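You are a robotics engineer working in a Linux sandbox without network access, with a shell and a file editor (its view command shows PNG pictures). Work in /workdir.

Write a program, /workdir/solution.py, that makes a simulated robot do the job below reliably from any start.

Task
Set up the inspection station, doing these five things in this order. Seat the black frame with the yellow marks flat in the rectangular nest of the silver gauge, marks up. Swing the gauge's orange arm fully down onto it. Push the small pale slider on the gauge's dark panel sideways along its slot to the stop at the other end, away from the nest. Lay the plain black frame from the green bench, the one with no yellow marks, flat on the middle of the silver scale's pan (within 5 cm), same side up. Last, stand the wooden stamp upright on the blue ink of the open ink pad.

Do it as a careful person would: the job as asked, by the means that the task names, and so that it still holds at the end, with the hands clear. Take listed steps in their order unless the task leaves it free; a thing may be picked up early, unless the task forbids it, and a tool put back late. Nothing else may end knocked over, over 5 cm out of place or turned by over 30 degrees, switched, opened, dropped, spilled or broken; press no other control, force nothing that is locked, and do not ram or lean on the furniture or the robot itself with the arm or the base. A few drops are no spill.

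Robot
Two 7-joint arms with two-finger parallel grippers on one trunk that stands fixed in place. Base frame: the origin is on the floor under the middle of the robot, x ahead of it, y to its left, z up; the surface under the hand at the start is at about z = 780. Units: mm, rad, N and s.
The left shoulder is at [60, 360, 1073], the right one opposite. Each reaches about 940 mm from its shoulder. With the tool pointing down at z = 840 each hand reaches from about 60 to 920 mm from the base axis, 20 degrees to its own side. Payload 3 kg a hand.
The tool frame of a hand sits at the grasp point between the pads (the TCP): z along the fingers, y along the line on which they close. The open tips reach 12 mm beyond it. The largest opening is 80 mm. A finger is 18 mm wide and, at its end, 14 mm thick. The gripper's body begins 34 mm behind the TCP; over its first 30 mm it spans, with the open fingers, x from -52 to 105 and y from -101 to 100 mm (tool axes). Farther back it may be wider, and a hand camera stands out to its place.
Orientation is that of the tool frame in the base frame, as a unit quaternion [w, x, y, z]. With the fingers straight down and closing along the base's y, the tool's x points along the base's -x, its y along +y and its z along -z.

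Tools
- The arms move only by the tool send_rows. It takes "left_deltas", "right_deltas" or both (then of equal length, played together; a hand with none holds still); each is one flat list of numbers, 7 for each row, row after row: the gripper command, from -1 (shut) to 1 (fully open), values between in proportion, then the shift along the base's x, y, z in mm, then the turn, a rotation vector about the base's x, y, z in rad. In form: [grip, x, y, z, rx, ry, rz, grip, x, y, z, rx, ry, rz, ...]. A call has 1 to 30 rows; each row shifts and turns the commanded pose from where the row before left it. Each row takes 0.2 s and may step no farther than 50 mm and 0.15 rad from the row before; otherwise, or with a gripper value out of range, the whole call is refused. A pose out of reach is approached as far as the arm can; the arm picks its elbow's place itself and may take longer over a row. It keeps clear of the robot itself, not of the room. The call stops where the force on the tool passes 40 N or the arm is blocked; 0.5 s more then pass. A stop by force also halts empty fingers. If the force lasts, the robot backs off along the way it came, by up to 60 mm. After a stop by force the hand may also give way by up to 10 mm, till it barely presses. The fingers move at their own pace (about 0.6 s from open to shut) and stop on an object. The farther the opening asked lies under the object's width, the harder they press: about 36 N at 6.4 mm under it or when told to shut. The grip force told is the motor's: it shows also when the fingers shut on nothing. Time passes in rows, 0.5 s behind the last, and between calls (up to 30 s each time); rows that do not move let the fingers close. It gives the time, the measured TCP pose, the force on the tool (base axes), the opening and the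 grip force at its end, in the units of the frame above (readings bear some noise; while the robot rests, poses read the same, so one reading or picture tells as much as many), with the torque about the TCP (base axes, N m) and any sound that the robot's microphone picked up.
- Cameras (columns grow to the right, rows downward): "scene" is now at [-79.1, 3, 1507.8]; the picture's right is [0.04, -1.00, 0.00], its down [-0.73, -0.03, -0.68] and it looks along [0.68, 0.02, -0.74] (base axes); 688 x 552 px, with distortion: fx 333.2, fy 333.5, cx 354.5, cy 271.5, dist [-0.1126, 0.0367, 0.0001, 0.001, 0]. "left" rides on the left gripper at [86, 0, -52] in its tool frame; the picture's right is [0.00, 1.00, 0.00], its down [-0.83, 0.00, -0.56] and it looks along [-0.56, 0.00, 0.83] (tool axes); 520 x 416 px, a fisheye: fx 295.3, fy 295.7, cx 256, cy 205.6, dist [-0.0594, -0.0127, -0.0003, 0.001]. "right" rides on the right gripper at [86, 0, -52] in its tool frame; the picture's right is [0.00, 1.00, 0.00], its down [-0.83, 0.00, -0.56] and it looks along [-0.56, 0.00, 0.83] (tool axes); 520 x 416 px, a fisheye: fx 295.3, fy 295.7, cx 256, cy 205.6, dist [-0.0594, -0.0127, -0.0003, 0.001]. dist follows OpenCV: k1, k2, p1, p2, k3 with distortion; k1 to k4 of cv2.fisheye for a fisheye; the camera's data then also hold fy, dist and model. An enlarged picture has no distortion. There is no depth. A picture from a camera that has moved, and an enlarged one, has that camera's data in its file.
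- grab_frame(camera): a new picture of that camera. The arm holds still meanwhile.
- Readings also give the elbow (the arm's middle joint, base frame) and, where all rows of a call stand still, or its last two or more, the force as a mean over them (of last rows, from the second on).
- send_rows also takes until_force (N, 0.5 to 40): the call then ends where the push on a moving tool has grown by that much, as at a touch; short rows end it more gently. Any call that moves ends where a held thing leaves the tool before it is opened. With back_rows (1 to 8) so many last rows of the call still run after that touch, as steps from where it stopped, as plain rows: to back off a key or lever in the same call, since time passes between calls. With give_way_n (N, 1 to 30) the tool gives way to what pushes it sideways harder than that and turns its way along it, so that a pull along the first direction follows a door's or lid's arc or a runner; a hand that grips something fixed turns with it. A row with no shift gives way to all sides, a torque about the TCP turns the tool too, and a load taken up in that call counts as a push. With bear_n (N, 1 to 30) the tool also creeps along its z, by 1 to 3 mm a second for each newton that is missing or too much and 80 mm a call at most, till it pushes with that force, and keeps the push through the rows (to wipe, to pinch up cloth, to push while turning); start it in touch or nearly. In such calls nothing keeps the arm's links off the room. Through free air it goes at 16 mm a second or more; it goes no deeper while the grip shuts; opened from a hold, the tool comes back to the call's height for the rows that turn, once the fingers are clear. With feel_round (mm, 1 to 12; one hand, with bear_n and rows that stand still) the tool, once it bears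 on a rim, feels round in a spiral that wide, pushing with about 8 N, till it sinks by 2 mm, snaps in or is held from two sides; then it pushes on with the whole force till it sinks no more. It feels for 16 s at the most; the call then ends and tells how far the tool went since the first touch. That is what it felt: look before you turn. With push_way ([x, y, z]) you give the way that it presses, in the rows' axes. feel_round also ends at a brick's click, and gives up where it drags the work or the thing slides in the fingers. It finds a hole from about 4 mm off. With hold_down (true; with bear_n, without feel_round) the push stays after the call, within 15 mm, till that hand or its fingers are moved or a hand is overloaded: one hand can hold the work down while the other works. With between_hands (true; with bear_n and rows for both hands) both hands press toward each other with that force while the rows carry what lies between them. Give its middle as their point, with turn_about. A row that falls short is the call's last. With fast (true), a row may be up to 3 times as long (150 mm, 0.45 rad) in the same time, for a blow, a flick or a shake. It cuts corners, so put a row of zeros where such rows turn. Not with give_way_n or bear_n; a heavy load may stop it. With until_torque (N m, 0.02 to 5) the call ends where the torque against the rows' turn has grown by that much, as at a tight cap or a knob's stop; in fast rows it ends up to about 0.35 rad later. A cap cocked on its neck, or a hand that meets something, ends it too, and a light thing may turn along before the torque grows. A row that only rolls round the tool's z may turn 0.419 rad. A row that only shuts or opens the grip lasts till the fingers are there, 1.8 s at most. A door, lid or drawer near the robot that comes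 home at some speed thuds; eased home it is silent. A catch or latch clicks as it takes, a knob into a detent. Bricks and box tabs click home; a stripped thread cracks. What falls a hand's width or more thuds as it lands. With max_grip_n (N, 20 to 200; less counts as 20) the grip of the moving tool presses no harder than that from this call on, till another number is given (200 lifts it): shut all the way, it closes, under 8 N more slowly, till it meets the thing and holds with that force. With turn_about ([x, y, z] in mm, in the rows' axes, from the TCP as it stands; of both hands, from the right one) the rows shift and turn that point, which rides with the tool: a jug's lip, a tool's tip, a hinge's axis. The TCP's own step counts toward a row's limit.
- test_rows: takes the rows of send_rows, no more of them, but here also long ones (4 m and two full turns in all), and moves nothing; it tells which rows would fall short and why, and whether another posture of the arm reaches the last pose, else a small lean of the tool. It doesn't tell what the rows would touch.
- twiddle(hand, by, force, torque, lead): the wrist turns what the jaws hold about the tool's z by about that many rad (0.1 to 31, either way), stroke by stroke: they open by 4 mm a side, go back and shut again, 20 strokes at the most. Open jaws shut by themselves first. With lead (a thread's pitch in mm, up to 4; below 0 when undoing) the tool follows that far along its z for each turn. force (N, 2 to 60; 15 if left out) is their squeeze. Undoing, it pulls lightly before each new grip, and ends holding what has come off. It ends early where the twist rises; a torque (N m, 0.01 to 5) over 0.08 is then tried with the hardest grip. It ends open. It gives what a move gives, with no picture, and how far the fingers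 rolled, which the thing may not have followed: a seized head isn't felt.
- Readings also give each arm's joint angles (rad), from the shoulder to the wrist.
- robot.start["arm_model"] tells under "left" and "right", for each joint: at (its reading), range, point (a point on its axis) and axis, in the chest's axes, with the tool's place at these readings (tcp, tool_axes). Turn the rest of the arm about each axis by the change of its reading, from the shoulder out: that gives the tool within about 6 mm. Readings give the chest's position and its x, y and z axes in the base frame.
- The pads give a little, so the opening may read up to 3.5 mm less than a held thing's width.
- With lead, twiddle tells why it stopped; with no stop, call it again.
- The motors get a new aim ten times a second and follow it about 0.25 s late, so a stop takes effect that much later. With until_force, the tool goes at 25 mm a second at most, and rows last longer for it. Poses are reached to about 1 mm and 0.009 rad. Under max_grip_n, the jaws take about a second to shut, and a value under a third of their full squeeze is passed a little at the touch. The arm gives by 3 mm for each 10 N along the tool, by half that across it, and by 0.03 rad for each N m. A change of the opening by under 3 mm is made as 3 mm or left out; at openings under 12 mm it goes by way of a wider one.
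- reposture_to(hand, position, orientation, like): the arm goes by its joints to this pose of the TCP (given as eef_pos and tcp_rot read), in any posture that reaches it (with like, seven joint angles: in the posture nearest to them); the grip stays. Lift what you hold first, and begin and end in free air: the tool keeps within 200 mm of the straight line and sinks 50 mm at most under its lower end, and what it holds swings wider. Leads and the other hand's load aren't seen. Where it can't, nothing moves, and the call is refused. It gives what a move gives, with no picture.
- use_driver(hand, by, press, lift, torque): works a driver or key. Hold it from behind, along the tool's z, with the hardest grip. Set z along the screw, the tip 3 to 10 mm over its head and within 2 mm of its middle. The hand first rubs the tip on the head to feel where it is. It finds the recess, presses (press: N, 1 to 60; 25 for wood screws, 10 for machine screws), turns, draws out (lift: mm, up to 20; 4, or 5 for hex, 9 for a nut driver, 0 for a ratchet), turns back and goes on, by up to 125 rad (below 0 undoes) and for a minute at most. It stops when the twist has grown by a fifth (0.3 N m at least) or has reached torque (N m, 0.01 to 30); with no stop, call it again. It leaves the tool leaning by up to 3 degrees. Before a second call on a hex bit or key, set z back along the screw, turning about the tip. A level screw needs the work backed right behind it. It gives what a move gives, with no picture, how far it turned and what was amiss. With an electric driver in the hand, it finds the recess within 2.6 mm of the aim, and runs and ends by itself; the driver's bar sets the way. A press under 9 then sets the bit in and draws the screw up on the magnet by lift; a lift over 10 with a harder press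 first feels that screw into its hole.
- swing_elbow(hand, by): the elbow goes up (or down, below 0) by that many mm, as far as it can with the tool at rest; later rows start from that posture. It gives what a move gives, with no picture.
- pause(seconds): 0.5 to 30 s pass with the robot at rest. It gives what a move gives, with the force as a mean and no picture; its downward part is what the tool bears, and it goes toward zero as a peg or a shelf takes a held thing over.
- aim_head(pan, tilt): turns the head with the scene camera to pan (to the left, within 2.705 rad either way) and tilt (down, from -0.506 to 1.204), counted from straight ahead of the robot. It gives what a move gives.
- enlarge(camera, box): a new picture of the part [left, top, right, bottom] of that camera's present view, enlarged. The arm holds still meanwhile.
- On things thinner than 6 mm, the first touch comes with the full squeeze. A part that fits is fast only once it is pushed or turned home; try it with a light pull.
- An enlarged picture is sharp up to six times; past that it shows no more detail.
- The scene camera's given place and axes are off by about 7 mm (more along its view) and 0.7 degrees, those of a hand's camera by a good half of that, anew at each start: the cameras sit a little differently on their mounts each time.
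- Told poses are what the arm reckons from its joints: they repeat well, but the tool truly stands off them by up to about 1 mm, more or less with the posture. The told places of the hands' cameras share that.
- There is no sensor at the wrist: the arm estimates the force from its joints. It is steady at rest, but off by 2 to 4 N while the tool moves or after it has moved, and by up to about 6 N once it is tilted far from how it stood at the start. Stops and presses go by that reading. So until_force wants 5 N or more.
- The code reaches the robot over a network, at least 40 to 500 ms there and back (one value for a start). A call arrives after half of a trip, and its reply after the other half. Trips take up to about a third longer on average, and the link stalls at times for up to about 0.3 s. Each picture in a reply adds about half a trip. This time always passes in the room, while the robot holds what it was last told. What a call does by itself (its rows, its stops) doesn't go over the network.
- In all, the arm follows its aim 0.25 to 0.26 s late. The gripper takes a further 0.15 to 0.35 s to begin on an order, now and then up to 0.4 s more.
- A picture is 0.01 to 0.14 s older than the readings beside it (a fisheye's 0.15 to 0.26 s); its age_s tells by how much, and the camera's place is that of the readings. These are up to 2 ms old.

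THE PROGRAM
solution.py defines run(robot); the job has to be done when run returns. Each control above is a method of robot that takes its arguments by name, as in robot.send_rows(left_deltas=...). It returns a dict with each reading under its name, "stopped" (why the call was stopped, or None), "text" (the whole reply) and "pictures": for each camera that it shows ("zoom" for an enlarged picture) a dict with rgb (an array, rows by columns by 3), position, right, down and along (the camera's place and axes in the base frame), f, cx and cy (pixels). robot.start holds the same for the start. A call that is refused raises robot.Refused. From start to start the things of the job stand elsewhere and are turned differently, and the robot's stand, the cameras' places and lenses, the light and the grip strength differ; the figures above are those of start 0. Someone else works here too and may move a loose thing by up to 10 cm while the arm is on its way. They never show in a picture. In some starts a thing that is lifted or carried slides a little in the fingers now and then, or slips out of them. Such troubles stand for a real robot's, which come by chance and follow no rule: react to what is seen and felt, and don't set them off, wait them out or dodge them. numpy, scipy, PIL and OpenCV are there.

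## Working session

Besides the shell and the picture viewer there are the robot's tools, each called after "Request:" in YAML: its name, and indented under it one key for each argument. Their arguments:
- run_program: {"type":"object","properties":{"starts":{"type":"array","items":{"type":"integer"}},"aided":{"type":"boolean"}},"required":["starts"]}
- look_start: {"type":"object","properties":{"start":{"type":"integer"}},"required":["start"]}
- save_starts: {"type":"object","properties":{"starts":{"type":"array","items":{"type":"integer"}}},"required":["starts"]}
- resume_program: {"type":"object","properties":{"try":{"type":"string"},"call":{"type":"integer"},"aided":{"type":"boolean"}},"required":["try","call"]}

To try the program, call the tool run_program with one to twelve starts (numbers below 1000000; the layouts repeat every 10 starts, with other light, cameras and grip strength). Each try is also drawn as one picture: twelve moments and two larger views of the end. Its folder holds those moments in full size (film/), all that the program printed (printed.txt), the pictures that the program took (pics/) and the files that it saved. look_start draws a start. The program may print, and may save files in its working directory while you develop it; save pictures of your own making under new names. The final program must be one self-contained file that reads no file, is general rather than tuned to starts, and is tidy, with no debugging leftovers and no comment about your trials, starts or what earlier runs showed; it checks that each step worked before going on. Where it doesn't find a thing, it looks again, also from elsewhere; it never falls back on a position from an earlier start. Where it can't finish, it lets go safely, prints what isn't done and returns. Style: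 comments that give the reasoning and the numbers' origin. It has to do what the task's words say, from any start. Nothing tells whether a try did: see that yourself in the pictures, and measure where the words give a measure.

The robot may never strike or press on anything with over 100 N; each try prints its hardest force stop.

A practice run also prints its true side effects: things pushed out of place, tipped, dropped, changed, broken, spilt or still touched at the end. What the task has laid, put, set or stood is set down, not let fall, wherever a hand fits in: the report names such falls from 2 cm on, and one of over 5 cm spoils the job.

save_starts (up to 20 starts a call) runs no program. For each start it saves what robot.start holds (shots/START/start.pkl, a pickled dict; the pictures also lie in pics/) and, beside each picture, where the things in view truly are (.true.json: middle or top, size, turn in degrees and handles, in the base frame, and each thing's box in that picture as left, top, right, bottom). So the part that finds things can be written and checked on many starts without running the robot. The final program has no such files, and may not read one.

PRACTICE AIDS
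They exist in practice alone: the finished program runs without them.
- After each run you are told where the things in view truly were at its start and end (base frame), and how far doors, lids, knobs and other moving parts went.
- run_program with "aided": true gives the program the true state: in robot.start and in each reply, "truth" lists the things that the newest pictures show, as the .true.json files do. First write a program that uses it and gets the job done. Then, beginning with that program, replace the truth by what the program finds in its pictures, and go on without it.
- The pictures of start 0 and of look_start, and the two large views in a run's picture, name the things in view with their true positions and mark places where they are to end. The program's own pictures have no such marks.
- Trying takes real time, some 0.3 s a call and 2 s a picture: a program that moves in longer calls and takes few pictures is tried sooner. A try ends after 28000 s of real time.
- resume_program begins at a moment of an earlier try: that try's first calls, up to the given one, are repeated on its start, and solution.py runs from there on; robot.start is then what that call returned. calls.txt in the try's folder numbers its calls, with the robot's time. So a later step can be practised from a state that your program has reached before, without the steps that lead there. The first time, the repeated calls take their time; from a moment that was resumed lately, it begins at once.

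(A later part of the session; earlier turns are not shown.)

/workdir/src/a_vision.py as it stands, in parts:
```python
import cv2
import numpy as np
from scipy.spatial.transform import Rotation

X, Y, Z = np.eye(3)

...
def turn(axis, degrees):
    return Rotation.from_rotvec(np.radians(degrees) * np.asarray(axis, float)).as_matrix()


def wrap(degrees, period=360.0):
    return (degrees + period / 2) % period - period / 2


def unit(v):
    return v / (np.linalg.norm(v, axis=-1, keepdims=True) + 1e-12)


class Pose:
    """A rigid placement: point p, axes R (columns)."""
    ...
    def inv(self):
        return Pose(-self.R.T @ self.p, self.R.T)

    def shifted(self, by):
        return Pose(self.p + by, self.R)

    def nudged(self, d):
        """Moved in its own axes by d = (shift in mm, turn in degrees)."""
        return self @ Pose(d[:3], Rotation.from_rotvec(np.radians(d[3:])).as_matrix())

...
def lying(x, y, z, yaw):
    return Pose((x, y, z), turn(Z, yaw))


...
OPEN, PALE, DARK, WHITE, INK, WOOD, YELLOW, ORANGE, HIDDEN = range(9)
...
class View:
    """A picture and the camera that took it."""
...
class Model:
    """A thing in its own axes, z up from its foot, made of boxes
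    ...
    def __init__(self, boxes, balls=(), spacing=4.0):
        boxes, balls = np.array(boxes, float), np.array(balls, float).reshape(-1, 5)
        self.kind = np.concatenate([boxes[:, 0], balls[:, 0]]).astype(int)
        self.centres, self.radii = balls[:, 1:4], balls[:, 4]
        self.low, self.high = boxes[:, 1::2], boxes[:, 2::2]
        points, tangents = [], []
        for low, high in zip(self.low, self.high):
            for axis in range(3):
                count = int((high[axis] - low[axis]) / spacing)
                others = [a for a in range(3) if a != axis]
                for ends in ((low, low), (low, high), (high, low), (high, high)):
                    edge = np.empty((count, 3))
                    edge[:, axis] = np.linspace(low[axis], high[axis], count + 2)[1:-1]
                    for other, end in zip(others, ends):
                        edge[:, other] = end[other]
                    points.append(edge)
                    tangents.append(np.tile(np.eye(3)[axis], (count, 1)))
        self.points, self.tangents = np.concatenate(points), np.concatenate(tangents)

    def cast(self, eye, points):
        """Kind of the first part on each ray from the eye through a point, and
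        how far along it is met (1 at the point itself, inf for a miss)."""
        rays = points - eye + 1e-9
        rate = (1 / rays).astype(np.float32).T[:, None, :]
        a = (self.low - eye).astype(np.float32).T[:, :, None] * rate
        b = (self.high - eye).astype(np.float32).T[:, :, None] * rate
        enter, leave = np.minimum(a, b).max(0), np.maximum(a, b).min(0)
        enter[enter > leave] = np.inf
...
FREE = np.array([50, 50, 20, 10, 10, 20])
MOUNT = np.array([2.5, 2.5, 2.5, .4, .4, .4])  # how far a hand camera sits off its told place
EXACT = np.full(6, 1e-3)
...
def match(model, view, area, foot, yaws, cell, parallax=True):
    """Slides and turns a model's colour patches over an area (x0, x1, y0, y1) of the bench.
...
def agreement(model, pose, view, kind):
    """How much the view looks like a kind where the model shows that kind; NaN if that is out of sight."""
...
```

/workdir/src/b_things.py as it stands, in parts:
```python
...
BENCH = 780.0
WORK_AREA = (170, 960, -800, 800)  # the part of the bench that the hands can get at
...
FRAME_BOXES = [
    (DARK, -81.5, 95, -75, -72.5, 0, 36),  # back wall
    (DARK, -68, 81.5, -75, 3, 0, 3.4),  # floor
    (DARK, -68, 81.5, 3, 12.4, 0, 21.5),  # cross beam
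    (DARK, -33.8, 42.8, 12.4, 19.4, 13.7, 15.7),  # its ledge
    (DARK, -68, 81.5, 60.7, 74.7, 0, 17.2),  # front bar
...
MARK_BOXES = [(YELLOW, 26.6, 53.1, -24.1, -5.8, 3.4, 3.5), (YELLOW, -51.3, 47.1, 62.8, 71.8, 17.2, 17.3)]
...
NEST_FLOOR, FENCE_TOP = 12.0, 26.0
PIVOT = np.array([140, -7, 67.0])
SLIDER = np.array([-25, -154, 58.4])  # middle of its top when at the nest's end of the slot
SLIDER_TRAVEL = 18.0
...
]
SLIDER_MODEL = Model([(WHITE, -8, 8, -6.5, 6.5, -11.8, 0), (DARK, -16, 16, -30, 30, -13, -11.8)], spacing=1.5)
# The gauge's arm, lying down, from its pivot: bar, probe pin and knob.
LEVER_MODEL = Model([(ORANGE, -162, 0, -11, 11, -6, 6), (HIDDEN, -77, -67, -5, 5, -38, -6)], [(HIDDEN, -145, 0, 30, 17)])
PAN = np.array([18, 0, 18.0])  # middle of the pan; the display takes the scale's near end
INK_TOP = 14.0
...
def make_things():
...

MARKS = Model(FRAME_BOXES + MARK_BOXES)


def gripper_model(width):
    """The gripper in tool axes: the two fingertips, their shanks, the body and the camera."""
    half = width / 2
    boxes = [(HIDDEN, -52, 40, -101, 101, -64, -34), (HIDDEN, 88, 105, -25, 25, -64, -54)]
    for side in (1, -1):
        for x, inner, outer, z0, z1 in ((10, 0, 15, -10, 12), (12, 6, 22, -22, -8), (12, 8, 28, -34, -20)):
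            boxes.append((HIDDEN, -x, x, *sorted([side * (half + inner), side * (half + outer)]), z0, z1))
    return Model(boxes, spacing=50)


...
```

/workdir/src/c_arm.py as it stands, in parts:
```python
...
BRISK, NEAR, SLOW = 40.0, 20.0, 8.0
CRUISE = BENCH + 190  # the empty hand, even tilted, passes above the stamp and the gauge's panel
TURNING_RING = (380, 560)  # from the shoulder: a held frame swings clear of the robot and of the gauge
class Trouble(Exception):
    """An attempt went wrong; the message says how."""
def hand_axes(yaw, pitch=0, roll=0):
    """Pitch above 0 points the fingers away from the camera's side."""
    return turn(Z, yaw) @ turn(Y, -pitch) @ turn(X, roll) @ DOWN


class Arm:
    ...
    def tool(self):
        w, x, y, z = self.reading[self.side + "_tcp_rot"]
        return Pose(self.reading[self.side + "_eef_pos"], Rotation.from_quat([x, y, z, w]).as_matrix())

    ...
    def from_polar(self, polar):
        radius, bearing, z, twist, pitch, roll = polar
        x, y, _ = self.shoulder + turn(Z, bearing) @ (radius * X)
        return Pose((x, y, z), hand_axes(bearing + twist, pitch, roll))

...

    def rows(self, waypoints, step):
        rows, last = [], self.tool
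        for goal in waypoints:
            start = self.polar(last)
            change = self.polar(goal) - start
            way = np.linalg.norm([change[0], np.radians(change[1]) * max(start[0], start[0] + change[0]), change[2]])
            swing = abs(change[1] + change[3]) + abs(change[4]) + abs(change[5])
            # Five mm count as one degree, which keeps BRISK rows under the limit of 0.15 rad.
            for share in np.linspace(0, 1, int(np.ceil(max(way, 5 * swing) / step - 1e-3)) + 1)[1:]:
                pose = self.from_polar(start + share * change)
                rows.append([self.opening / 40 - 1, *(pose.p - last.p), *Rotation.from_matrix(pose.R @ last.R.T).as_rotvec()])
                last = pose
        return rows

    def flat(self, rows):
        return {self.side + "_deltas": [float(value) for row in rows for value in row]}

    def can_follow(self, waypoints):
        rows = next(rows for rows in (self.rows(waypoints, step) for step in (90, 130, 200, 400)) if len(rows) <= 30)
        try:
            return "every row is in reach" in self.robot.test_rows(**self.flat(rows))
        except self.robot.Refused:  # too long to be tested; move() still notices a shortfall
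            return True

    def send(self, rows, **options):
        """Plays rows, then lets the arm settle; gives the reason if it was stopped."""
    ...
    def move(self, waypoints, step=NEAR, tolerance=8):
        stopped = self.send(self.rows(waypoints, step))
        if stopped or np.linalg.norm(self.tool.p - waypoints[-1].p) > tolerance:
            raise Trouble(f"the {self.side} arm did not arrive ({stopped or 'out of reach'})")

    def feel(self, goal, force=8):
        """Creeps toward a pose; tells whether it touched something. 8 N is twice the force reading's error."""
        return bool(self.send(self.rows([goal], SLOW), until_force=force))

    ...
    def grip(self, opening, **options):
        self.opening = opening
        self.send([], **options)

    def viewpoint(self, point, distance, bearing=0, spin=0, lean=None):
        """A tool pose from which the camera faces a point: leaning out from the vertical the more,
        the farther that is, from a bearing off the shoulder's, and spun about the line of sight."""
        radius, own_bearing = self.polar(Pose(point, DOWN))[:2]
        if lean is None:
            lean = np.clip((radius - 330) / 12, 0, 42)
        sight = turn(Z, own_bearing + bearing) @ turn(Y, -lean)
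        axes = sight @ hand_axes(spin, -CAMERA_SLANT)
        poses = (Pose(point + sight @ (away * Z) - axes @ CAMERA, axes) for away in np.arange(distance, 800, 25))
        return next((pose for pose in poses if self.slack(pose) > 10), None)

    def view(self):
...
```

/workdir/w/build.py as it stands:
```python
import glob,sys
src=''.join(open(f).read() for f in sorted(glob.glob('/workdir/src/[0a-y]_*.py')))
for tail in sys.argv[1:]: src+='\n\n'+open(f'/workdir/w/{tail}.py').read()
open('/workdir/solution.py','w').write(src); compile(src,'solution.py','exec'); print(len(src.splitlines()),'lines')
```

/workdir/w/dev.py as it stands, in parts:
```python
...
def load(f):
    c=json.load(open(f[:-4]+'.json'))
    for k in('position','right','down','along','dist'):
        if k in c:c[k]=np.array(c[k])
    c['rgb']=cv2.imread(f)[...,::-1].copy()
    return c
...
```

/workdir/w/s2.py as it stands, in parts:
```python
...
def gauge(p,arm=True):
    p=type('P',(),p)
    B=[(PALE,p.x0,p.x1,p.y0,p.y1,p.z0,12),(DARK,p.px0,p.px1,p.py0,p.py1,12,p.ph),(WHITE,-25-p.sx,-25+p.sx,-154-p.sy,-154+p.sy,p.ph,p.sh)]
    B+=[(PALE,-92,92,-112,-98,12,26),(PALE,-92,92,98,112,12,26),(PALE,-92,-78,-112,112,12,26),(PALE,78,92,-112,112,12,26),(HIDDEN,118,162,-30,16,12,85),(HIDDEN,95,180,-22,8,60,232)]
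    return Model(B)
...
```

View /workdir/w/a.png

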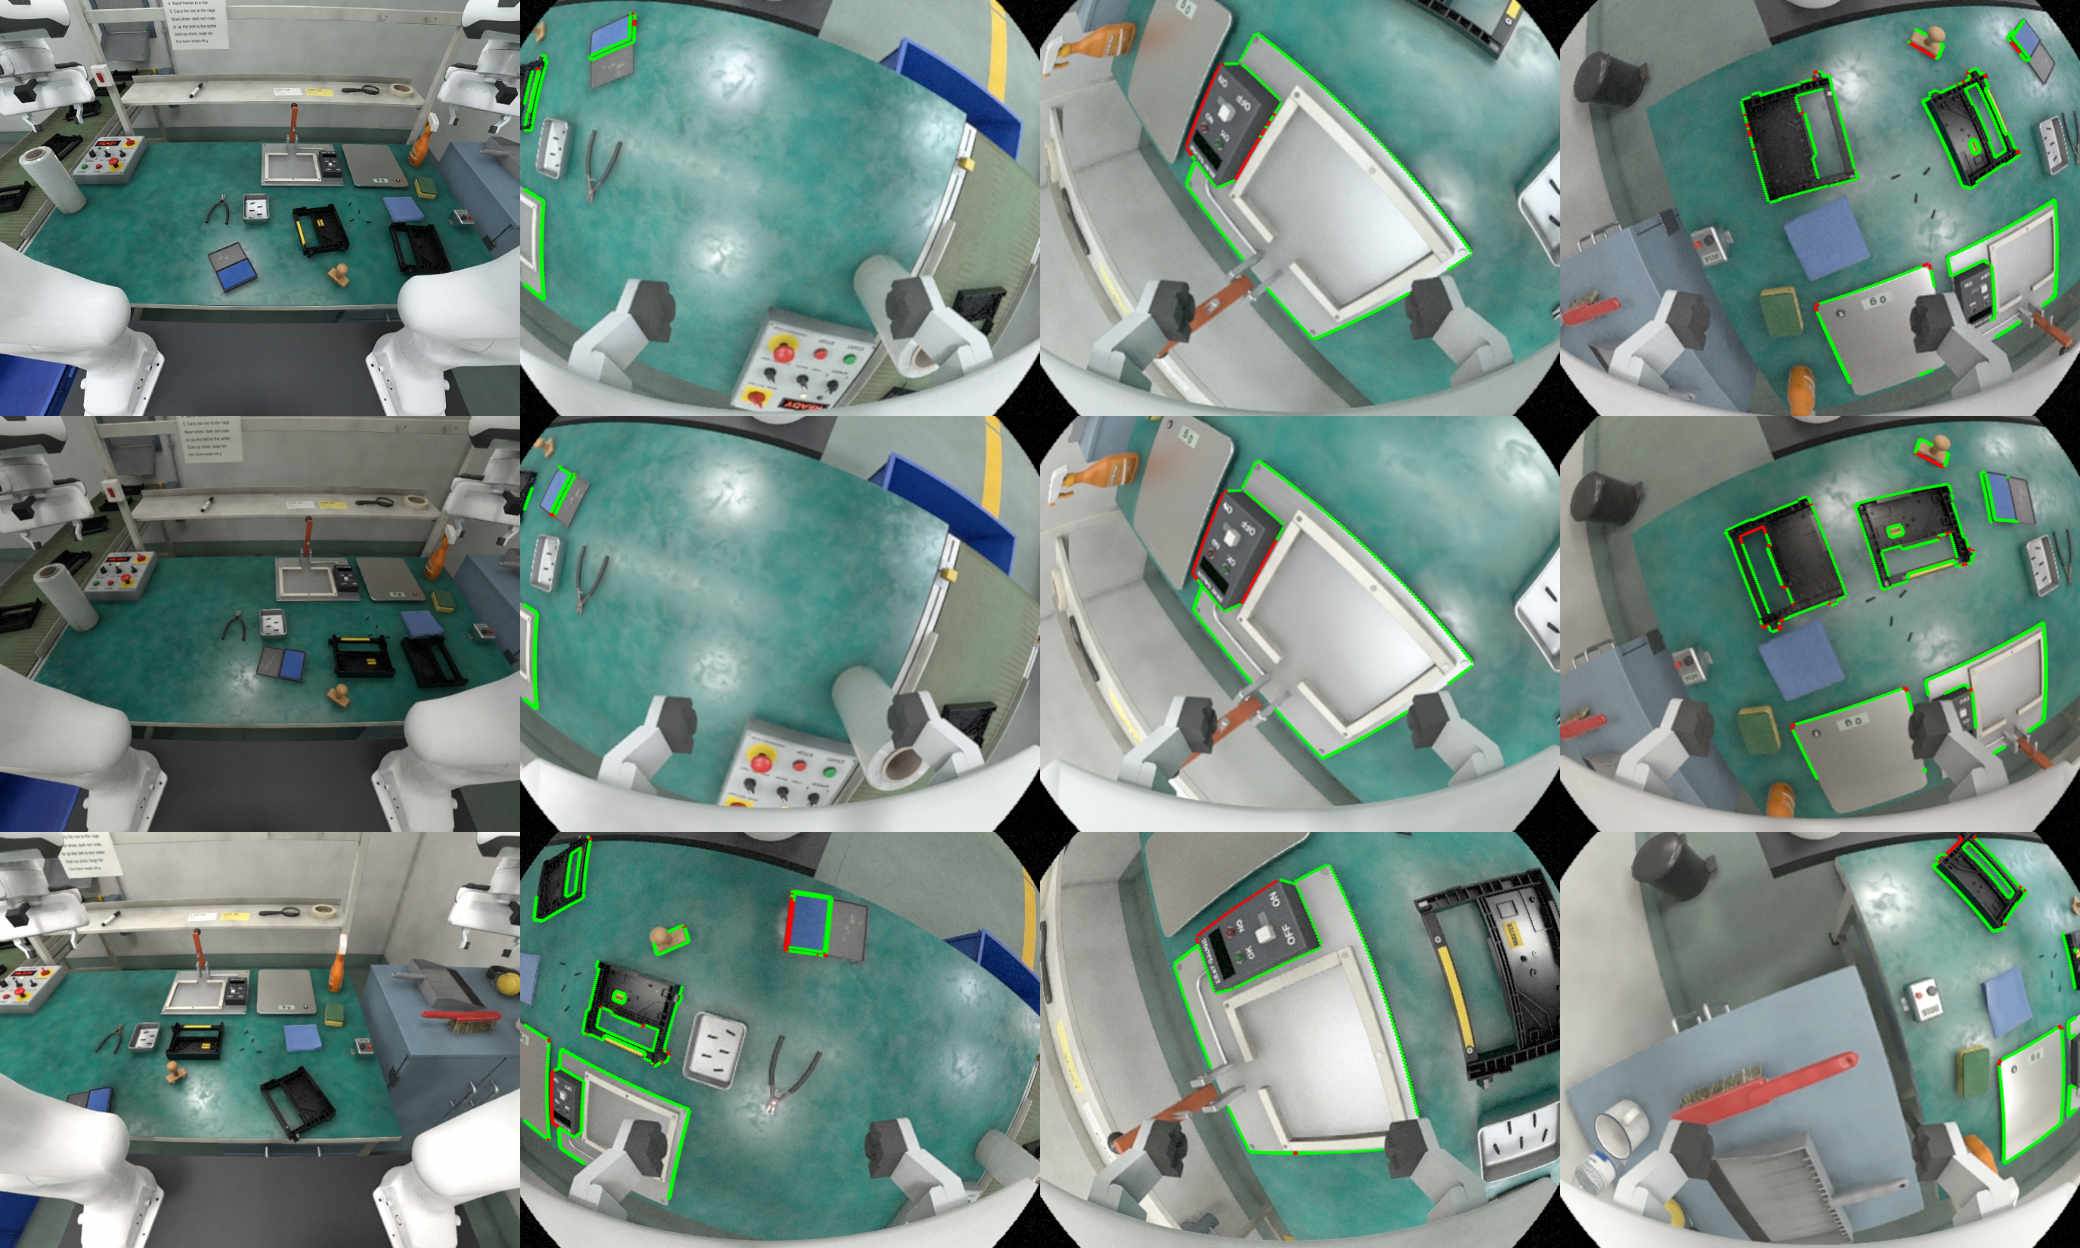

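```bash
cd /workdir
python3 - <<'E'
import re
p='src/a_vision.py';s=open(p).read()
s=s.replace('''import cv2
import numpy as np
from scipy.spatial.transform import Rotation

X, Y, Z''','''X, Y, Z''')
s=s.replace('''        self.points, self.tangents = np.concatenate(points), np.concatenate(tangents)

''','''        self.points, self.tangents = np.concatenate(points), np.concatenate(tangents)
        spokes = unit(np.array([spoke for spoke in np.ndindex(3, 3, 3) if spoke != (1, 1, 1)]) - 1.0)
        self.skin = np.vstack([self.points[::2], *(centre + radius * spokes for centre, radius in zip(self.centres, self.radii))])

    def gap(self, pose, points):
        """Least distance from the model's boxes, at a pose, to some points."""
        local = pose.inv()(points)[:, None]
        return float(np.linalg.norm(np.maximum(np.maximum(self.low - local, local - self.high), 0), axis=-1).min())

''')
s=s.replace('''MOUNT = np.array([2.5, 2.5, 2.5, .4, .4, .4])''','''ROUGH = np.array([50, 50, 10, .01, .01, 20])  # takes up the error of an uncalibrated camera as well
MOUNT = np.array([4, 4, 4, .4, .4, .4])''')
open(p,'w').write(s)
p='src/b_things.py';s=open(p).read()
i=s.index('def gripper_model')
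s=s[:i]+'''HAND = Model([(HIDDEN, -52, 52, -101, 101, -150, -34), (HIDDEN, 52, 105, -35, 35, -150, -34)], spacing=50)  # body, camera


def gripper_model(width):
    """What the hand's camera sees of the gripper, in tool axes: the body's rim, the fingertips and their shanks."""
    half = width / 2
    boxes = [(HIDDEN, -52, 40, -101, 101, -64, -34)]
    for side in (1, -1):
        for x, inner, outer, z0, z1 in ((10, 0, 15, -10, 12), (12, 6, 22, -22, -8), (12, 8, 28, -34, -20)):
            boxes.append((HIDDEN, -x, x, *sorted([side * (half + inner), side * (half + outer)]), z0, z1))
    return Model(boxes, spacing=50)


def marks_fit(thing, pose, view):
    """Whether a frame seen at a pose is the right one of the two."""
    if "frame" not in thing.name:
        return True
    marks = agreement(MARKS, pose, view, YELLOW)
    return marks > .25 if "marked" in thing.name else marks < .1


def search(thing, view, area=WORK_AREA, foot=BENCH):
    """The best sighting of a thing in an area as (score, pose); (0, None) if there is none.

    The score is the match of the colours times the share of the outline found.
    """
    scores, yaws, places = match(thing.model, view, area, foot, thing.yaws[::2], 1.6 * thing.cell, parallax=False)
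    sightings = [(0.0, None)]
    for _ in range(3):
        peak = np.unravel_index(scores.argmax(), scores.shape)
        if scores[peak] < .15:
            break
        x, y = places[peak]
        slack = 10 * thing.cell
        scores[np.linalg.norm(places - (x, y), axis=-1) < 2.5 * slack] = 0
        fine, yaw, place = match(thing.model, view, (x - slack, x + slack, y - slack, y + slack), foot, thing.yaws, thing.cell)
        best = np.unravel_index(fine.argmax(), fine.shape)
        pose, share, _ = fit(thing.model, lying(*place[best], foot, yaw[best]), [view], ROUGH, reaches=(6, 4, 2.5, 2.5))
        if marks_fit(thing, pose, view):
            sightings.append((float(fine[best]) * share, pose))
    return max(sightings, key=lambda sighting: sighting[0])
'''
s=s.replace("MARKS = Model(FRAME_BOXES + MARK_BOXES)\n\n\nHAND","MARKS = Model(FRAME_BOXES + MARK_BOXES)\nHAND")
open(p,'w').write(s)
E
cat > src/0_head.py <<'E'
"""Sets up the inspection station.

Each thing is known as a small model of coloured boxes and balls. It is found by
matching the model's colours to the bench, and measured by fitting the model's
outline to the edges in a hand camera's picture. Each of the five steps is a round
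of "look, and act if it is not done", repeated till the look shows it done.
"""
from collections import namedtuple

import cv2
import numpy as np
from scipy.spatial.transform import Rotation

E
cat > src/d_eyes.py <<'E'


# ---------------------------------------------------------------- keeping track of the things

SIGHTED, SURE = .33, .55  # search scores: other things stay under the first, a thing in full view passes the second
FITS = .65  # share of its outline that a thing in its place shows; one that slid along an edge shows about half
STRAY = 170  # how far to search round a thing's last place: a move of 100 mm and the survey's error


class Watch:
    """Knows where the things are, and looks again where it is in doubt."""

    def __init__(self, robot):
        self.robot = robot
        self.arms = [Arm(robot, "left"), Arm(robot, "right")]
        self.arm = None  # the one at work; the other rests
        self.things = self.gauge, self.scale, self.marked, self.plain, self.stamp, self.pad = make_things()
        self.lever_angle = 85.0  # raised, till it is measured

    def hinge(self, angle):
        return self.gauge.pose @ Pose(PIVOT, turn(Y, angle))

    def placed_models(self, but=()):
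        models = [(thing.model, thing.pose) for thing in self.things if thing.pose and thing not in but]
        return models + [(LEVER_MODEL, self.hinge(self.lever_angle))]

    def level_under(self, thing, pose):
        """Height of what a loose thing stands on at a pose."""
        if thing in (self.marked, self.plain, self.stamp):
            for base, half, top in ((self.gauge, (78, 98), NEST_FLOOR), (self.scale, (145, 115), PAN[2]), (self.pad, (53, 35), INK_TOP)):
                if base.pose and np.all(np.abs(base.pose.inv()(pose.p)[:2]) < half):
                    return BENCH + top
        return BENCH

    def rest(self, but=None):
        for arm in sorted(self.arms, key=lambda arm: arm is not self.arm):
            if arm is not but and np.linalg.norm(arm.tool.p - arm.rest.p) > 10:
                arm.travel(arm.rest)
        self.arm = but

    def use(self, arm):
        self.rest(but=arm)
        if not arm.calibrated:
            self.calibrate(arm)

    def use_arm_for(self, point):
        """The arm at work stays at it while the point is close enough for a good look."""
        self.use(min(self.arms, key=lambda arm: max(arm.polar(Pose(point))[0] - 700, 0) + 1e-3 * arm.polar(Pose(point))[0] - 30 * (arm is self.arm)))

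    def overviews(self):
        """Views of the whole bench: first from rest, then from other places."""
        self.rest()
        for pan, tilt, bearing in ((0, .85, 20), (-.5, .95, -25), (.5, .95, -55)):
            self.robot.aim_head(pan=pan, tilt=tilt)
            yield View(self.robot.grab_frame(camera="scene")["pictures"]["scene"])
            for arm in self.arms:
                self.rest(but=arm)
                arm.travel(arm.from_polar([440, bearing * arm.outward, BENCH + 420, 0, -24, 0]))
                yield arm.view()
            self.rest()

    def survey(self, things):
        """Finds things anywhere on the bench, to about 30 mm."""
        best = {thing: (0.0, None) for thing in things}
        for count, view in enumerate(self.overviews(), 1):
            own_screens = view.screens
            for thing in things:
                if best[thing][0] < SURE:
                    # The gauge's plate would pass for the scale.
                    hide_gauge = thing is self.scale and self.gauge.pose
                    view.screens = own_screens + ([(GAUGE_BLOCK, self.gauge.pose)] if hide_gauge else [])
                    best[thing] = max(best[thing], search(thing, view), key=lambda sighting: sighting[0])
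                    thing.pose = best[thing][1] if best[thing][0] > SIGHTED else None
            # Three views cover the bench once; after them a weaker sighting is worth a close look.
            if min(score for score, _ in best.values()) > (SURE if count < 3 else SIGHTED):
                return

    def calibrate(self, arm):
        """Finds how a hand camera sits on its mount, from three views of the gauge that differ in spin.

        The told place is some mm off, more than the 3 mm of play that a frame has in the nest.
        """
        views, guess = [], None
        if self.gauge.pose is None:
            self.survey([self.gauge])
            self.rest(but=arm)
        if self.gauge.pose is None:
            raise Trouble("the gauge is nowhere to be seen")
        for bearing, spin in ((0, 0), (20, 60), (-20, -60)):
            arm.travel(arm.viewpoint(self.gauge.pose((20, -40, NEST_FLOOR)), 340, bearing, spin))
            views.append(arm.view())
            if self.lever_angle < 45:
                views[-1].screens += self.placed_models(but=[self.gauge])
        score, guess = search(self.gauge, views[0], around(self.gauge.pose))
        if score > SIGHTED / 2:
            pose, share, mount = fit(self.gauge.model, lying(*guess.p[:2], BENCH, guess.yaw), views,
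                                     reaches=(16, 10, 6, 4, 3, 2.5, 2.5), mount_leeway=MOUNT)
            if share > FITS:
                self.gauge.pose, arm.mount, arm.calibrated = pose, mount, True
                return
        self.gauge.pose = None
        raise Trouble("the gauge does not show well enough to calibrate the camera")

    def measure(self, thing, guess, view):
        """(share, pose) of a thing near a guess: lying flat, unless it clearly is not."""
        flat, share, _ = fit(thing.model, lying(*guess.p[:2], self.level_under(thing, guess), guess.yaw), [view])
        if thing in (self.marked, self.plain, self.stamp):
            free, free_share, _ = fit(thing.model, guess, [view], FREE)
            if free_share > share + .1:
                return free_share, free
        return share, flat

    def spot(self, thing, view):
        """Measures a thing at or round its last place; tells whether the view shows it."""
        own_screens = view.screens
        view.screens = own_screens + self.placed_models(but=[thing])
        guesses = [thing.pose]
        score, pose = search(thing, view, around(thing.pose), self.level_under(thing, thing.pose))
        if score > SIGHTED:
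            guesses.append(pose)
        share, pose = max((self.measure(thing, guess, view) for guess in guesses), key=lambda found: found[0])
        found = share > FITS and marks_fit(thing, pose, view)
        view.screens = own_screens
        if found:
            thing.pose = pose
        return found

    def find(self, thing):
        """Measures a thing from close by. Failing that, from other sides; then the whole bench is searched."""
        for _ in range(2):
            if thing.pose is None:
                self.survey([thing])
            if thing.pose is None:
                break
            middle = thing.pose((0, 0, 15))
            self.use_arm_for(middle)
            for distance, bearing, spin in ((330, 0, 0), (420, 30, 45), (420, -30, -45)):
                self.arm.travel(self.arm.viewpoint(middle, distance, bearing, spin))
                view = self.arm.view()
                if self.spot(thing, view):
                    return view
            thing.pose = None
        raise Trouble(f"the {thing.name} is nowhere to be seen")

    def view_gauge(self, point, distance, bearing):
        """A view of a point on the gauge (its own axes), with the gauge measured anew in it."""
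        if self.gauge.pose is None:
            self.find(self.gauge)
        self.use_arm_for(self.gauge.pose(point))
        self.arm.travel(self.arm.viewpoint(self.gauge.pose(point), distance, bearing))
        view = self.arm.view()
        if not self.spot(self.gauge, view):
            self.gauge.pose = None
            raise Trouble("the gauge is not where it was")
        return view

    def read_lever(self, bearing):
        """The angle of the gauge's arm, seen from a side since it hardly shows from the front."""
        view = self.view_gauge(PIVOT + (-60, 0, 40), 340, bearing)
        angles = np.arange(-4, 112, 2.0)
        scores = np.nan_to_num([agreement(LEVER_MODEL, self.hinge(angle), view, ORANGE) for angle in angles])
        if scores.max() < .4:
            raise Trouble("the gauge's arm does not show")
        start = self.hinge(angles[scores.argmax()])
        pose, _, _ = fit(LEVER_MODEL, start, [view], np.array([.5, .5, .5, .01, 5, .01]), reaches=(8, 5, 3, 2.5))
        along = self.gauge.pose.R.T @ pose.R[:, 0]
        self.lever_angle = float(np.degrees(np.arctan2(-along[2], along[0])))
        return self.lever_angle

    def read_slider(self, bearing):
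        """How far the slider is from the nest's end of its slot."""
        view = self.view_gauge(SLIDER + (0, -SLIDER_TRAVEL / 2, 0), 260, bearing)
        places = [self.gauge.pose @ Pose(SLIDER - travel * Y) for travel in np.arange(-2, SLIDER_TRAVEL + 2.5)]
        scores = np.nan_to_num([agreement(SLIDER_MODEL, place, view, WHITE) for place in places])
        if scores.max() < .4:
            raise Trouble("the slider does not show")
        pose, _, _ = fit(SLIDER_MODEL, places[scores.argmax()], [view], np.array([1, 3, 1, .01, .01, .01]), reaches=(5, 3, 2.5))
        return float(SLIDER[1] - self.gauge.pose.inv()(pose.p)[1])


def around(pose):
    x, y, _ = pose.p
    return x - STRAY, x + STRAY, y - STRAY, y + STRAY
E
python3 - <<'E'
p='/workdir/src/b_things.py';s=open(p).read()
s=s.replace("SLIDER_MODEL =","GAUGE_BLOCK = Model([(HIDDEN, -105, 184, -206, 128, 0, 45)], spacing=50)\nSLIDER_MODEL =")
open(p,'w').write(s)
E
cat > src/e_job.py <<'E'


# ---------------------------------------------------------------- the job

Hold = namedtuple("Hold", "pose width opening cost")  # the tool in the thing's axes; the width there; the opening to go in with
Plan = namedtuple("Plan", "cost arm hold goal")  # goal: the thing in the axes of what it is to stand on

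ROUNDS = 7
HOVER = 40  # above a hold: the fingertips are then over the top of a frame, or of the stamp


def frame_holds():
    """Across the back wall, the tips 17 above the foot and so above the nest's fence.

    The middle of the wall twists the pads least. Off the middle and tilted, the
    hand keeps off a neighbour, or reaches a frame that lies close to the robot.
    """
    return [Hold(Pose((7 + along, -73.75, 29 - pitch / 10), hand_axes(yaw, pitch)), 2.5, 24, abs(along) / 4 - pitch / 2)
            for along in (0, -25, 25, -48, 48) for yaw in (0, 180) for pitch in (0, -10, -20)]


def stamp_holds():
    """By the ball of the handle, a little under its equator, from any side."""
    return [Hold(Pose((0, 0, 60), hand_axes(yaw, pitch)), 31, 60, abs(pitch) / 2 + abs(wrap(yaw, 90)) / 10)
            for yaw in range(0, 360, 30) for pitch in (0, -15, -30)]


class Job(Watch):
    def __init__(self, robot):
        super().__init__(robot)
        self.load = self.grasp = self.way_back = None  # the held thing, its pose in the tool, the tool where it was picked
        self.blocked = []  # tool poses that could not be got to
        self.round = 0

    def obstacles(self, but):
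        return np.vstack([pose(model.skin) for model, pose in self.placed_models(but)])

    # -- picking and placing

    def plan(self, thing, base, goals, holds):
        """The arm, hold and goal that leave the most room and reach for both ends of the way."""
        others, plans = self.obstacles(but=[thing]), []
        for hold in holds:
            fingers, start = gripper_model(hold.opening), thing.pose @ hold.pose
            room = min(HAND.gap(start, others), fingers.gap(start, others))
            tried = sum(np.linalg.norm(start.p - pose.p) < 12 and np.trace(start.R.T @ pose.R) > 2.9 for pose in self.blocked)
            for goal in goals:
                end = base.pose @ goal @ hold.pose
                gap = min(room, HAND.gap(end, others))
                for arm in self.arms:
                    slack = min(arm.slack(pose.shifted(up * Z)) for pose in (start, end) for up in (0, 80))
                    if slack > 0 and gap > 3:
                        twists = np.array([arm.polar(pose)[3] - arm.wrist_middle for pose in (start, end)])
                        cost = (hold.cost + max(40 - slack, 0) / 2 + 2 * max(20 - gap, 0) + 50 * tried
                                + abs(twists[0] - twists[1]) / 30 + np.abs(twists).max() / 60 + 2 * (arm is not self.arm))
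                        plans.append(Plan(cost, arm, hold, goal))
        for plan in sorted(plans, key=lambda plan: plan.cost)[:12]:
            arm, start, end = plan.arm, thing.pose @ plan.hold.pose, base.pose @ plan.goal @ plan.hold.pose
            self.use(arm)
            if arm.can_follow(arm.route(arm.tool, start) + arm.route(start, end, start.p[2] + 80)):
                return plan
        raise Trouble(f"no hand can take the {thing.name} to the {base.name}")

    def pick(self, thing, hold):
        arm = self.arm
        arm.opening = hold.opening
        arm.travel((thing.pose @ hold.pose).shifted(HOVER * Z))
        # The last look before the fingers go down: someone may have moved it meanwhile.
        view = arm.view()
        view.screens += self.placed_models(but=[thing])
        share, pose = self.measure(thing, thing.pose, view)
        target = pose @ hold.pose
        if share < FITS or np.linalg.norm(target.p + HOVER * Z - arm.tool.p) > 15:
            raise Trouble(f"the {thing.name} has moved")
        thing.pose = pose
        arm.move([target.shifted(HOVER * Z)], SLOW)
        if arm.feel(target) and arm.tool.p[2] > target.p[2] + 3:
            self.blocked.append(target)
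            raise Trouble(f"the hand met something on its way down to the {thing.name}")
        arm.grip(0, max_grip_n=200)
        self.load, self.grasp, self.way_back = thing, arm.tool.inv() @ pose, arm.tool
        if not self.holding(hold):
            self.load = None
            raise Trouble(f"the fingers did not close on the {thing.name}")

    def holding(self, hold):
        """The pads give, so the width may read up to 3.5 mm short; empty fingers read 0."""
        return max(hold.width - 6, 1) < self.arm.width < hold.width + 3

    def look_in_hand(self, hold):
        """Measures how the load sits in the fingers now, as it may slide in them."""
        arm, thing = self.arm, self.load
        view = arm.view()
        if not self.holding(hold):
            thing.pose, self.load = arm.tool @ self.grasp, None
            thing.pose = lying(*thing.pose.p[:2], self.level_under(thing, thing.pose), thing.pose.yaw)
            raise Trouble(f"the {thing.name} slipped out")
        fits = [fit(thing.model, arm.tool @ self.grasp, [view], FREE, reaches) for reaches in ((8, 5, 3, 2.5), (30, 20, 12, 8, 5, 3, 2.5))]
        pose, share, _ = max(fits, key=lambda found: found[1])
        if share > FITS - .15:
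            self.grasp = arm.tool.inv() @ pose
        thing.pose = arm.tool @ self.grasp
        return view

    def carry_route(self, end):
        """The lowest way to above a tool pose on which load and hand clear everything: a slip then falls least."""
        arm, thing = self.arm, self.load
        others = self.obstacles(but=[thing])
        hang = max(pose.p[2] - (pose @ self.grasp)(thing.model.skin)[:, 2].min() for pose in (arm.tool, end))
        body = Model([(HIDDEN, *np.column_stack([thing.model.low.min(0), thing.model.high.max(0)]).ravel())], spacing=500)
        # The small things about the bench, which have no models, are up to 46 high.
        for above in range(60, 130, 10):
            route = arm.route(arm.tool, end, BENCH + above + hang)[:-1]
            poses = [pose for a, b in zip(route, route[1:]) for pose in arm.between(a, b, NEAR)]
            if all(body.gap(pose @ self.grasp, others) > 12 and HAND.gap(pose, others) > 12 for pose in poses):
                break
        return route

    def put(self, base, goal, hold):
        arm, thing = self.arm, self.load

        def target():
            return base.pose @ goal @ self.grasp.inv()

        arm.move([arm.tool.shifted(25 * Z)], SLOW)
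        self.look_in_hand(hold)
        for _ in range(5):
            arm.move(self.carry_route(target()))
            if not self.spot(base, self.look_in_hand(hold)):
                self.look_from_higher(base, hold)
            elif np.linalg.norm((target().p - arm.tool.p)[:2]) < 12:
                break
        else:
            raise Trouble(f"the {base.name} does not stay in its place")
        # Just above the nest's fence there is time for one more correction.
        arm.move([target().shifted(22 * Z)], SLOW)
        self.look_in_hand(hold)
        arm.move([target().shifted(20 * Z)], SLOW)
        arm.feel(target().shifted(-8 * Z))
        self.look_in_hand(hold)
        if arm.tool.p[2] > target().p[2] + 5:
            raise Trouble(f"the {thing.name} met something before it was down")
        self.release(hold.opening)

    def look_from_higher(self, base, hold):
        """Searches for the goal with the load in hand, where the load hides less of the bench."""
        arm = self.arm
        for twist in (0, 50):
            polar = arm.polar(arm.tool)
            polar[[0, 2]] = np.clip(polar[0], *TURNING_RING), CRUISE + 30
            polar[3] -= twist * np.sign(polar[3] - arm.wrist_middle)
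            arm.move(arm.route(arm.tool, arm.from_polar(polar)))
            if self.spot(base, self.look_in_hand(hold)):
                return
        raise Trouble(f"the {base.name} is not where it was")

    def release(self, opening):
        arm = self.arm
        self.load.pose, self.load = arm.tool @ self.grasp, None
        arm.grip(opening)
        arm.move([arm.tool.shifted(HOVER * Z)], SLOW)

    def recover(self):
        """After trouble: a load goes back to where it was picked, and the hand draws back open."""
        arm = self.arm
        if self.load and arm.width < 1:
            thing, self.load = self.load, None
            pose = arm.tool @ self.grasp
            thing.pose = lying(*pose.p[:2], self.level_under(thing, pose), pose.yaw)
        if self.load:
            arm.send(arm.rows([*self.carry_route(self.way_back), self.way_back.shifted(20 * Z)], NEAR))
            arm.feel(arm.tool.shifted((self.way_back.p[2] - 15 - arm.tool.p[2]) * Z))
            self.release(arm.width + 22)
        elif arm:
            arm.grip(min(arm.width + 22, 80))
            if arm.tool.p[2] < CRUISE + 70:
                arm.send(arm.rows([arm.tool.nudged([0, 0, -50, 0, 0, 0])], SLOW))

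    def bring(self, thing, base, goals, holds, is_there):
        self.find(base)
        view = self.find(thing)
        if is_there(base.pose.inv() @ thing.pose, view):
            return True
        plan = self.plan(thing, base, goals, holds)
        self.pick(thing, plan.hold)
        self.put(base, plan.goal, plan.hold)
        return False

    def lies_flat(self, thing, view):
        """With one edge up on the fence, a frame tilts by over 4 degrees and its middle is 7 mm high."""
        pose, _, _ = fit(thing.model, thing.pose, [view], FREE)
        return pose.tilt < 3 and abs(pose.p[2] - self.level_under(thing, pose)) < 5

    # -- the five steps: each tells whether a look shows it done, and else has a go at it

    def seat_marked_frame(self):
        # Back wall toward the robot: the arm's pin then lands on the yellow bar.
        return self.bring(self.marked, self.gauge, [lying(0, 0, NEST_FLOOR, -90)], frame_holds(),
                          lambda at, view: np.abs(at.p[:2]).max() < 6 and abs(wrap(at.yaw + 90)) < 5 and self.lies_flat(self.marked, view))

    def lower_lever(self):
        angle = self.read_lever(bearing=40 if self.round % 2 else -40)
        if angle < 3:
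            return True
        arm = self.arm

        def hold_at(angle):
            """At the bar's tip, below the knob. The hand turns less than the bar, which rolls between the pads."""
            raised = np.clip(angle / 85, 0, 1)
            return Pose(self.hinge(angle)((-157 - 3 * raised, 0, 8 - 8 * raised)), hand_axes(self.gauge.pose.yaw, 35 + 25 * raised))

        back = [0, 0, -65, 0, 0, 0]
        arm.opening = 44
        arm.travel(hold_at(angle).nudged(back))
        if arm.feel(hold_at(angle)):
            raise Trouble("the hand met something on its way to the gauge's arm")
        arm.grip(0, max_grip_n=20)
        if not 17 < arm.width < 26:  # the bar is 22 wide
            raise Trouble("the fingers did not close on the gauge's arm")
        # It is held all the way, as it would fall the last third.
        arm.move([hold_at(on) for on in np.linspace(angle, 0, int(angle / 4) + 2)[1:]], SLOW, tolerance=15)
        arm.feel(hold_at(-3), force=10 + 5 * self.round)
        self.lever_angle = 0.0
        arm.grip(44)
        arm.move([arm.tool.nudged(back)], SLOW)
        return False

    def push_slider(self):
        travel = self.read_slider(bearing=(0, 25, -25)[self.round % 3])
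        if travel > SLIDER_TRAVEL - 2:
            return True
        # The sides of the shut fingers push, so that the wide hand lies along the gauge's arm, not across it.
        others, ways = self.obstacles(but=[]), []
        for yaw in (90, -90):
            for lean in (0, 12, 24):
                axes = turn(Y, -lean) @ hand_axes(yaw)
                tips = 12 * np.cos(np.radians(lean)) + 14 * np.sin(np.radians(lean))
                # Tips 7 under the slider's top and 5 over the panel; its half width and a finger's make 15.5.
                touch = self.gauge.pose @ Pose(SLIDER + (0, 15.5 - travel, tips - 7), axes)
                start = touch.shifted(self.gauge.pose.R @ (7 * Y))
                end = touch.shifted(self.gauge.pose.R @ Y * (travel - SLIDER_TRAVEL - 4 - 2 * self.round))
                gap = HAND.gap(start, others)
                for arm in self.arms:
                    slack = min(arm.slack(pose) for pose in (start.shifted(HOVER * Z), end))
                    if slack > 0 and gap > 3:
                        ways.append((lean / 3 + max(40 - slack, 0) / 2 + 2 * max(20 - gap, 0) + 2 * (arm is not self.arm), arm, start, end))
        if not ways:
            raise Trouble("no hand can get at the slider")
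        _, arm, start, end = min(ways, key=lambda way: way[0])
        self.use(arm)
        arm.opening = 0
        arm.travel(start.shifted(HOVER * Z))
        if arm.feel(start):
            raise Trouble("the hand met something on its way to the slider")
        arm.feel(end, force=32)  # a slider takes up to 25 N
        arm.move([arm.tool.shifted(unit(start.p - end.p) * 6), arm.tool.shifted(unit(start.p - end.p) * 6 + HOVER * Z)], SLOW, tolerance=15)
        return False

    def lay_plain_frame(self):
        return self.bring(self.plain, self.scale, [lying(*PAN, yaw) for yaw in range(0, 360, 90)], frame_holds(),
                          lambda at, view: np.linalg.norm((at.p - PAN)[:2]) < 30 and self.lies_flat(self.plain, view))

    def stand_stamp(self):
        def on_ink(at, view):
            corners = at([(x, y, 0) for x in (-31, 31) for y in (-16, 16)])
            return np.all(np.abs(corners[:, :2]) < (48, 29)) and at.tilt < 8

        return self.bring(self.stamp, self.pad, [lying(0, 0, INK_TOP, yaw) for yaw in (0, 180)], stamp_holds(), on_ink)

    def carry_out(self, step):
        for self.round in range(ROUNDS):
            try:
                if step():
                    return True
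            except (Trouble, self.robot.Refused) as trouble:
                print(f"Trying again: {trouble}.")
                self.recover()
        return False


def run(robot):
    job = Job(robot)
    steps = [("seat the marked frame in the nest", job.seat_marked_frame),
             ("swing the gauge's arm down", job.lower_lever),
             ("push the slider to its stop", job.push_slider),
             ("lay the plain frame on the scale", job.lay_plain_frame),
             ("stand the stamp on the ink", job.stand_stamp)]
    try:
        job.survey(job.things)
        while steps and job.carry_out(steps[0][1]):
            steps.pop(0)
        job.rest()
    except (Trouble, robot.Refused) as trouble:
        print(f"Stopped: {trouble}.")
    print("Not done: " + "; ".join(name for name, _ in steps) + "." if steps else "All five steps are done.")
E
python3 - <<'E'
p='/workdir/src/c_arm.py';s=open(p).read()
a=s.index('    def rows(self');b=s.index('    def flat(')
s=s[:a]+'''    def between(self, start, goal, step):
        """Poses from one to the next, a step apart; 5 mm count as a degree, so BRISK rows turn under 0.15 rad."""
        start = self.polar(start)
        change = self.polar(goal) - start
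        way = np.linalg.norm([change[0], np.radians(change[1]) * max(start[0], start[0] + change[0]), change[2]])
        swing = abs(change[1] + change[3]) + abs(change[4]) + abs(change[5])
        count = int(np.ceil(max(way, 5 * swing) / step - 1e-3))
        return [self.from_polar(start + share * change) for share in np.linspace(0, 1, count + 1)[1:]]

    def rows(self, waypoints, step):
        poses = [self.tool]
        for goal in waypoints:
            poses += self.between(poses[-1], goal, step)
        return [[self.opening / 40 - 1, *(b.p - a.p), *Rotation.from_matrix(b.R @ a.R.T).as_rotvec()]
                for a, b in zip(poses, poses[1:])]

'''+s[b:]
s=s.replace('''        return next((pose for pose in poses if self.slack(pose) > 10), None)
''','''        for pose in poses:
            if self.slack(pose) > 10:
                return pose
        raise Trouble(f"the {self.side} arm cannot get a view of {np.round(point)}")
''')
open(p,'w').write(s)
E
cat > w/dbg.py <<'E'
# ---- development tail: logs to log.txt, saves views
import time as _t, pickle as _pk, traceback as _tb
_L=open('log.txt','w');_T={};_S={'t':0,'n':0}
def _log(*a): print(f"[{_S['t']:.0f}s #{_S['n']}]",*a,file=_L,flush=True)
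def _f(v): return '('+' '.join(f'{x:.1f}' for x in np.ravel(v))+')'
def _pp(p): return 'None' if p is None else _f([*p.p,p.yaw,p.tilt])
def _truth(things):
    for k in list(_T): _T[k]=(_T[k][0],'old')
    for t in things:
        n=t['name']
        if n=='gauge nest':_T['gauge']=([*t['top'][:2],780,t['yaw']+90,0],'')
        if n=='kitchen scale pan':_T['scale']=([t['top'][0]-18,t['top'][1],780,t['yaw']+90,0],'')
        if n=='ink pad' and 'top' in t:_T['ink pad']=([*t['top'][:2],780,t['yaw'],0],'')
        if n in('gauge arm','gauge switch'):_T[n]=(t['now'],'')
        for a,b in(('yellow-marked master frame','marked frame'),('plastic frame','plain frame'),('rubber stamp','stamp')):
            if n==a:_T[b]=([*t['centre'],t['yaw'],t.get('tilt',0)],'')
def _e(th,p):
    if th.name not in _T or p is None:return ''
    t,o=_T[th.name];c=p((0,0,{'marked frame':18,'plain frame':18,'stamp':39}.get(th.name,0)))
    return 'ERR'+o+_f([*(c-t[:3]),wrap(p.yaw-t[3],180 if th.name in('stamp','ink pad') else 360),p.tilt-t[4]])
class _R:
    def __init__(s,r): s._r=r
    def __getattr__(s,k):
        f=getattr(s._r,k)
        if k in('start','Refused'):return f
        def g(**kw):
            _S['n']+=1
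            r=f(**kw);_S['t']=r.get('time_s',_S['t'])
            if k=='grab_frame' and 'truth' in r:_truth(r['truth'])
            if k=='test_rows' and 'every row is in reach' not in r:_log('TEST',r['text'][:260])
            if k=='send_rows':
                h='left' if 'left_deltas' in kw else 'right';o={a:b for a,b in kw.items() if 'deltas' not in a}
                snd={a:b for a,b in r.items() if 'sound' in a or 'hear' in a}
                if o or r['stopped'] or snd or np.linalg.norm(r[h+'_wrist_force'])>12:_log('  rows',h,o,r['stopped'],r[h+'_eef_pos'],'F',r[h+'_wrist_force'],'w',r[h+'_width'],snd)
            return r
        return g
def _wrap(cls,name,after):
    f=getattr(cls,name)
    def g(s,*a,**k):
        try:r=f(s,*a,**k)
        except Trouble as e:
            _log(name,'TROUBLE',e);raise
        after(s,r,*a);return r
    setattr(cls,name,g)
_V=[]
def _view(s,r):
    _V.append(1);_pk.dump((r.lens,s.mount,s.tool.p,s.tool.R,s.width,{t.name:t.pose and (t.pose.p,t.pose.R) for t in _J.things},dict(_T),_J.load and (_J.load.name,_J.grasp.p,_J.grasp.R),_J.lever_angle),open(f'v{_S["n"]:03d}.pkl','wb'))
_wrap(Arm,'view',_view)
_wrap(Watch,'survey',lambda s,r,th:_log('survey',*[f'{t.name}{_e(t,t.pose) or _pp(t.pose)}' for t in th]))
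_wrap(Watch,'calibrate',lambda s,r,a:_log('calib',a.side,_f(a.mount),_e(s.gauge,s.gauge.pose)))
_wrap(Watch,'measure',lambda s,r,th,g,v:_log('  measure',th.name,f'{r[0]:.2f}',_pp(r[1]),_e(th,r[1])))
_wrap(Watch,'spot',lambda s,r,th,v:r or _log('  spot FAILED',th.name))
_wrap(Watch,'read_lever',lambda s,r,*a:_log('lever',round(r,1),_T.get('gauge arm')))
_wrap(Watch,'read_slider',lambda s,r,*a:_log('slider',round(r,1),_T.get('gauge switch')))
_wrap(Job,'plan',lambda s,r,*a:_log('plan',a[0].name,round(r.cost),r.arm.side,_f(r.hold.pose.p),'from',_f(r.arm.polar(a[0].pose@r.hold.pose)),'to',_f(r.arm.polar(a[1].pose@r.goal@r.hold.pose))))
_wrap(Job,'carry_route',lambda s,r,*a:_log('  carry z',round(r[0].p[2])))
_wrap(Job,'look_in_hand',lambda s,r,h:_log('  inhand',f'{_F[-2]:.2f} {_F[-1]:.2f}','d',_pp(h.pose@s.grasp),'at',_pp(s.load.pose),_e(s.load,s.load.pose),'w',s.arm.width))
_wrap(Job,'lies_flat',lambda s,r,*a:_log('flat',r,_pp(_P[-1])))
for _n in('pick','put','lower_lever','push_slider','recover'):_wrap(Job,_n,lambda s,r,*a,_n=_n:_log(_n,'->',r))
_fit=fit;_F=[];_P=[]
def fit(*a,**k):
    r=_fit(*a,**k);_F.append(r[1]);_P.append(r[0]);return r
_init=Job.__init__
def _i(s,r):
    global _J;_J=s;_init(s,r)
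Job.__init__=_i
_run=run
def run(robot):
    t=_t.time()
    try:_run(_R(robot))
    finally:_log('END real',round(_t.time()-t))
E
python3 w/build.py dbg
```

```text
1158 lines
```

Request:
run_program:
  starts: [0]
  aided: true

```text
start 0: the program ran to its end; ended at 335 s after 130 calls; force stops 0; side effects: none; picture: runs/007_start0/film.png
truly, at the start (base frame, mm): yellow-marked master frame middle [565.0, 70.0, 798.0], turned 162.0 degrees; gauge nest top [785.0, 92.0, 792.0], turned -90.0 degrees; gauge arm middle [922.0, 85.0, 935.0], turned to 85.0 degrees (shut 0.0, open 108.0); gauge switch middle [760.0, -62.0, 833.0], slid to 0.0 (shut 0.0, open 18.0); plastic frame middle [333.0, -229.0, 798.0], turned -39.0 degrees; kitchen scale pan top [838.0, -270.0, 798.0], turned -90.0 degrees; rubber stamp middle [260.0, -40.0, 819.0], turned 94.0 degrees; ink pad top [253.0, 65.0, 794.0], turned 7.0 degrees; offcut tin middle [550.0, 235.0, 797.0], turned -87.0 degrees; plastic offcut middle [515.0, 251.0, 787.0], turned -102.0 degrees; blue wiping cloth middle [565.0, -320.0, 783.0], its own corners [[501.0, -263.0, 781.0], [500.0, -269.0, 783.0], [503.0, -269.0, 784.0], [506.0, -264.0, 786.0]], 27% lying open
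truly, at the end (base frame, mm): yellow-marked master frame middle [786.0, 95.0, 810.0], turned -90.0 degrees; gauge nest top [785.0, 92.0, 792.0], turned -90.0 degrees; gauge arm middle [837.0, 85.0, 851.0], turned to -0.2 degrees (shut 0.0, open 108.0); gauge switch middle [760.0, -80.0, 833.0], slid to 18.0 (shut 0.0, open 18.0); plastic frame middle [839.0, -269.0, 816.0], turned -90.0 degrees; kitchen scale pan top [838.0, -270.0, 798.0], turned -90.0 degrees; rubber stamp middle [255.0, 66.0, 833.0], turned -173.0 degrees; ink pad top [253.0, 65.0, 794.0], turned 7.0 degrees; count key middle [487.0, -509.0, 824.0], slid to -0.0 (shut 0.0, open 5.0); zero key middle [487.0, -534.0, 824.0], slid to -0.0 (shut 0.0, open 5.0); hand brush middle [520.0, -810.0, 919.0], turned -87.0 degrees; black nipper handle middle [556.0, 393.0, 785.0], turned to 20.0 degrees (shut 0.0, open 20.0)
truly, parts that move: gauge arm turns from 0 (shut) to 108 (open) degrees: 85 at the start, -0.2 to 85.1 on the way, -0.2 at the end; gauge switch slides from 0 (shut) to 18 (open) mm: 0 at the start, 0 to 18 on the way, 18 at the end; black nipper handle turns from 0 (shut) to 20 (open) degrees: 20 at the start, 20 to 20 on the way, 20 at the end; count key slides from 0 (shut) to 5 (open) mm: -0 at the start, -0 to -0 on the way, -0 at the end; zero key slides from 0 (shut) to 5 (open) mm: -0 at the start, -0 to -0 on the way, -0 at the end; kitchen scale tare button slides from 0 (shut) to 2 (open) mm: -0 at the start, -0 to -0 on the way, -0 at the end; small spray bottle trigger turns from 0 (shut) to 20 (open) degrees: -0 at the start, -0 to -0 on the way, -0 at the end; top drawer slides from 0 (shut) to 380 (open) mm: 0 at the start, 0 to 0 on the way, 0 at the end
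All five steps are done.
```

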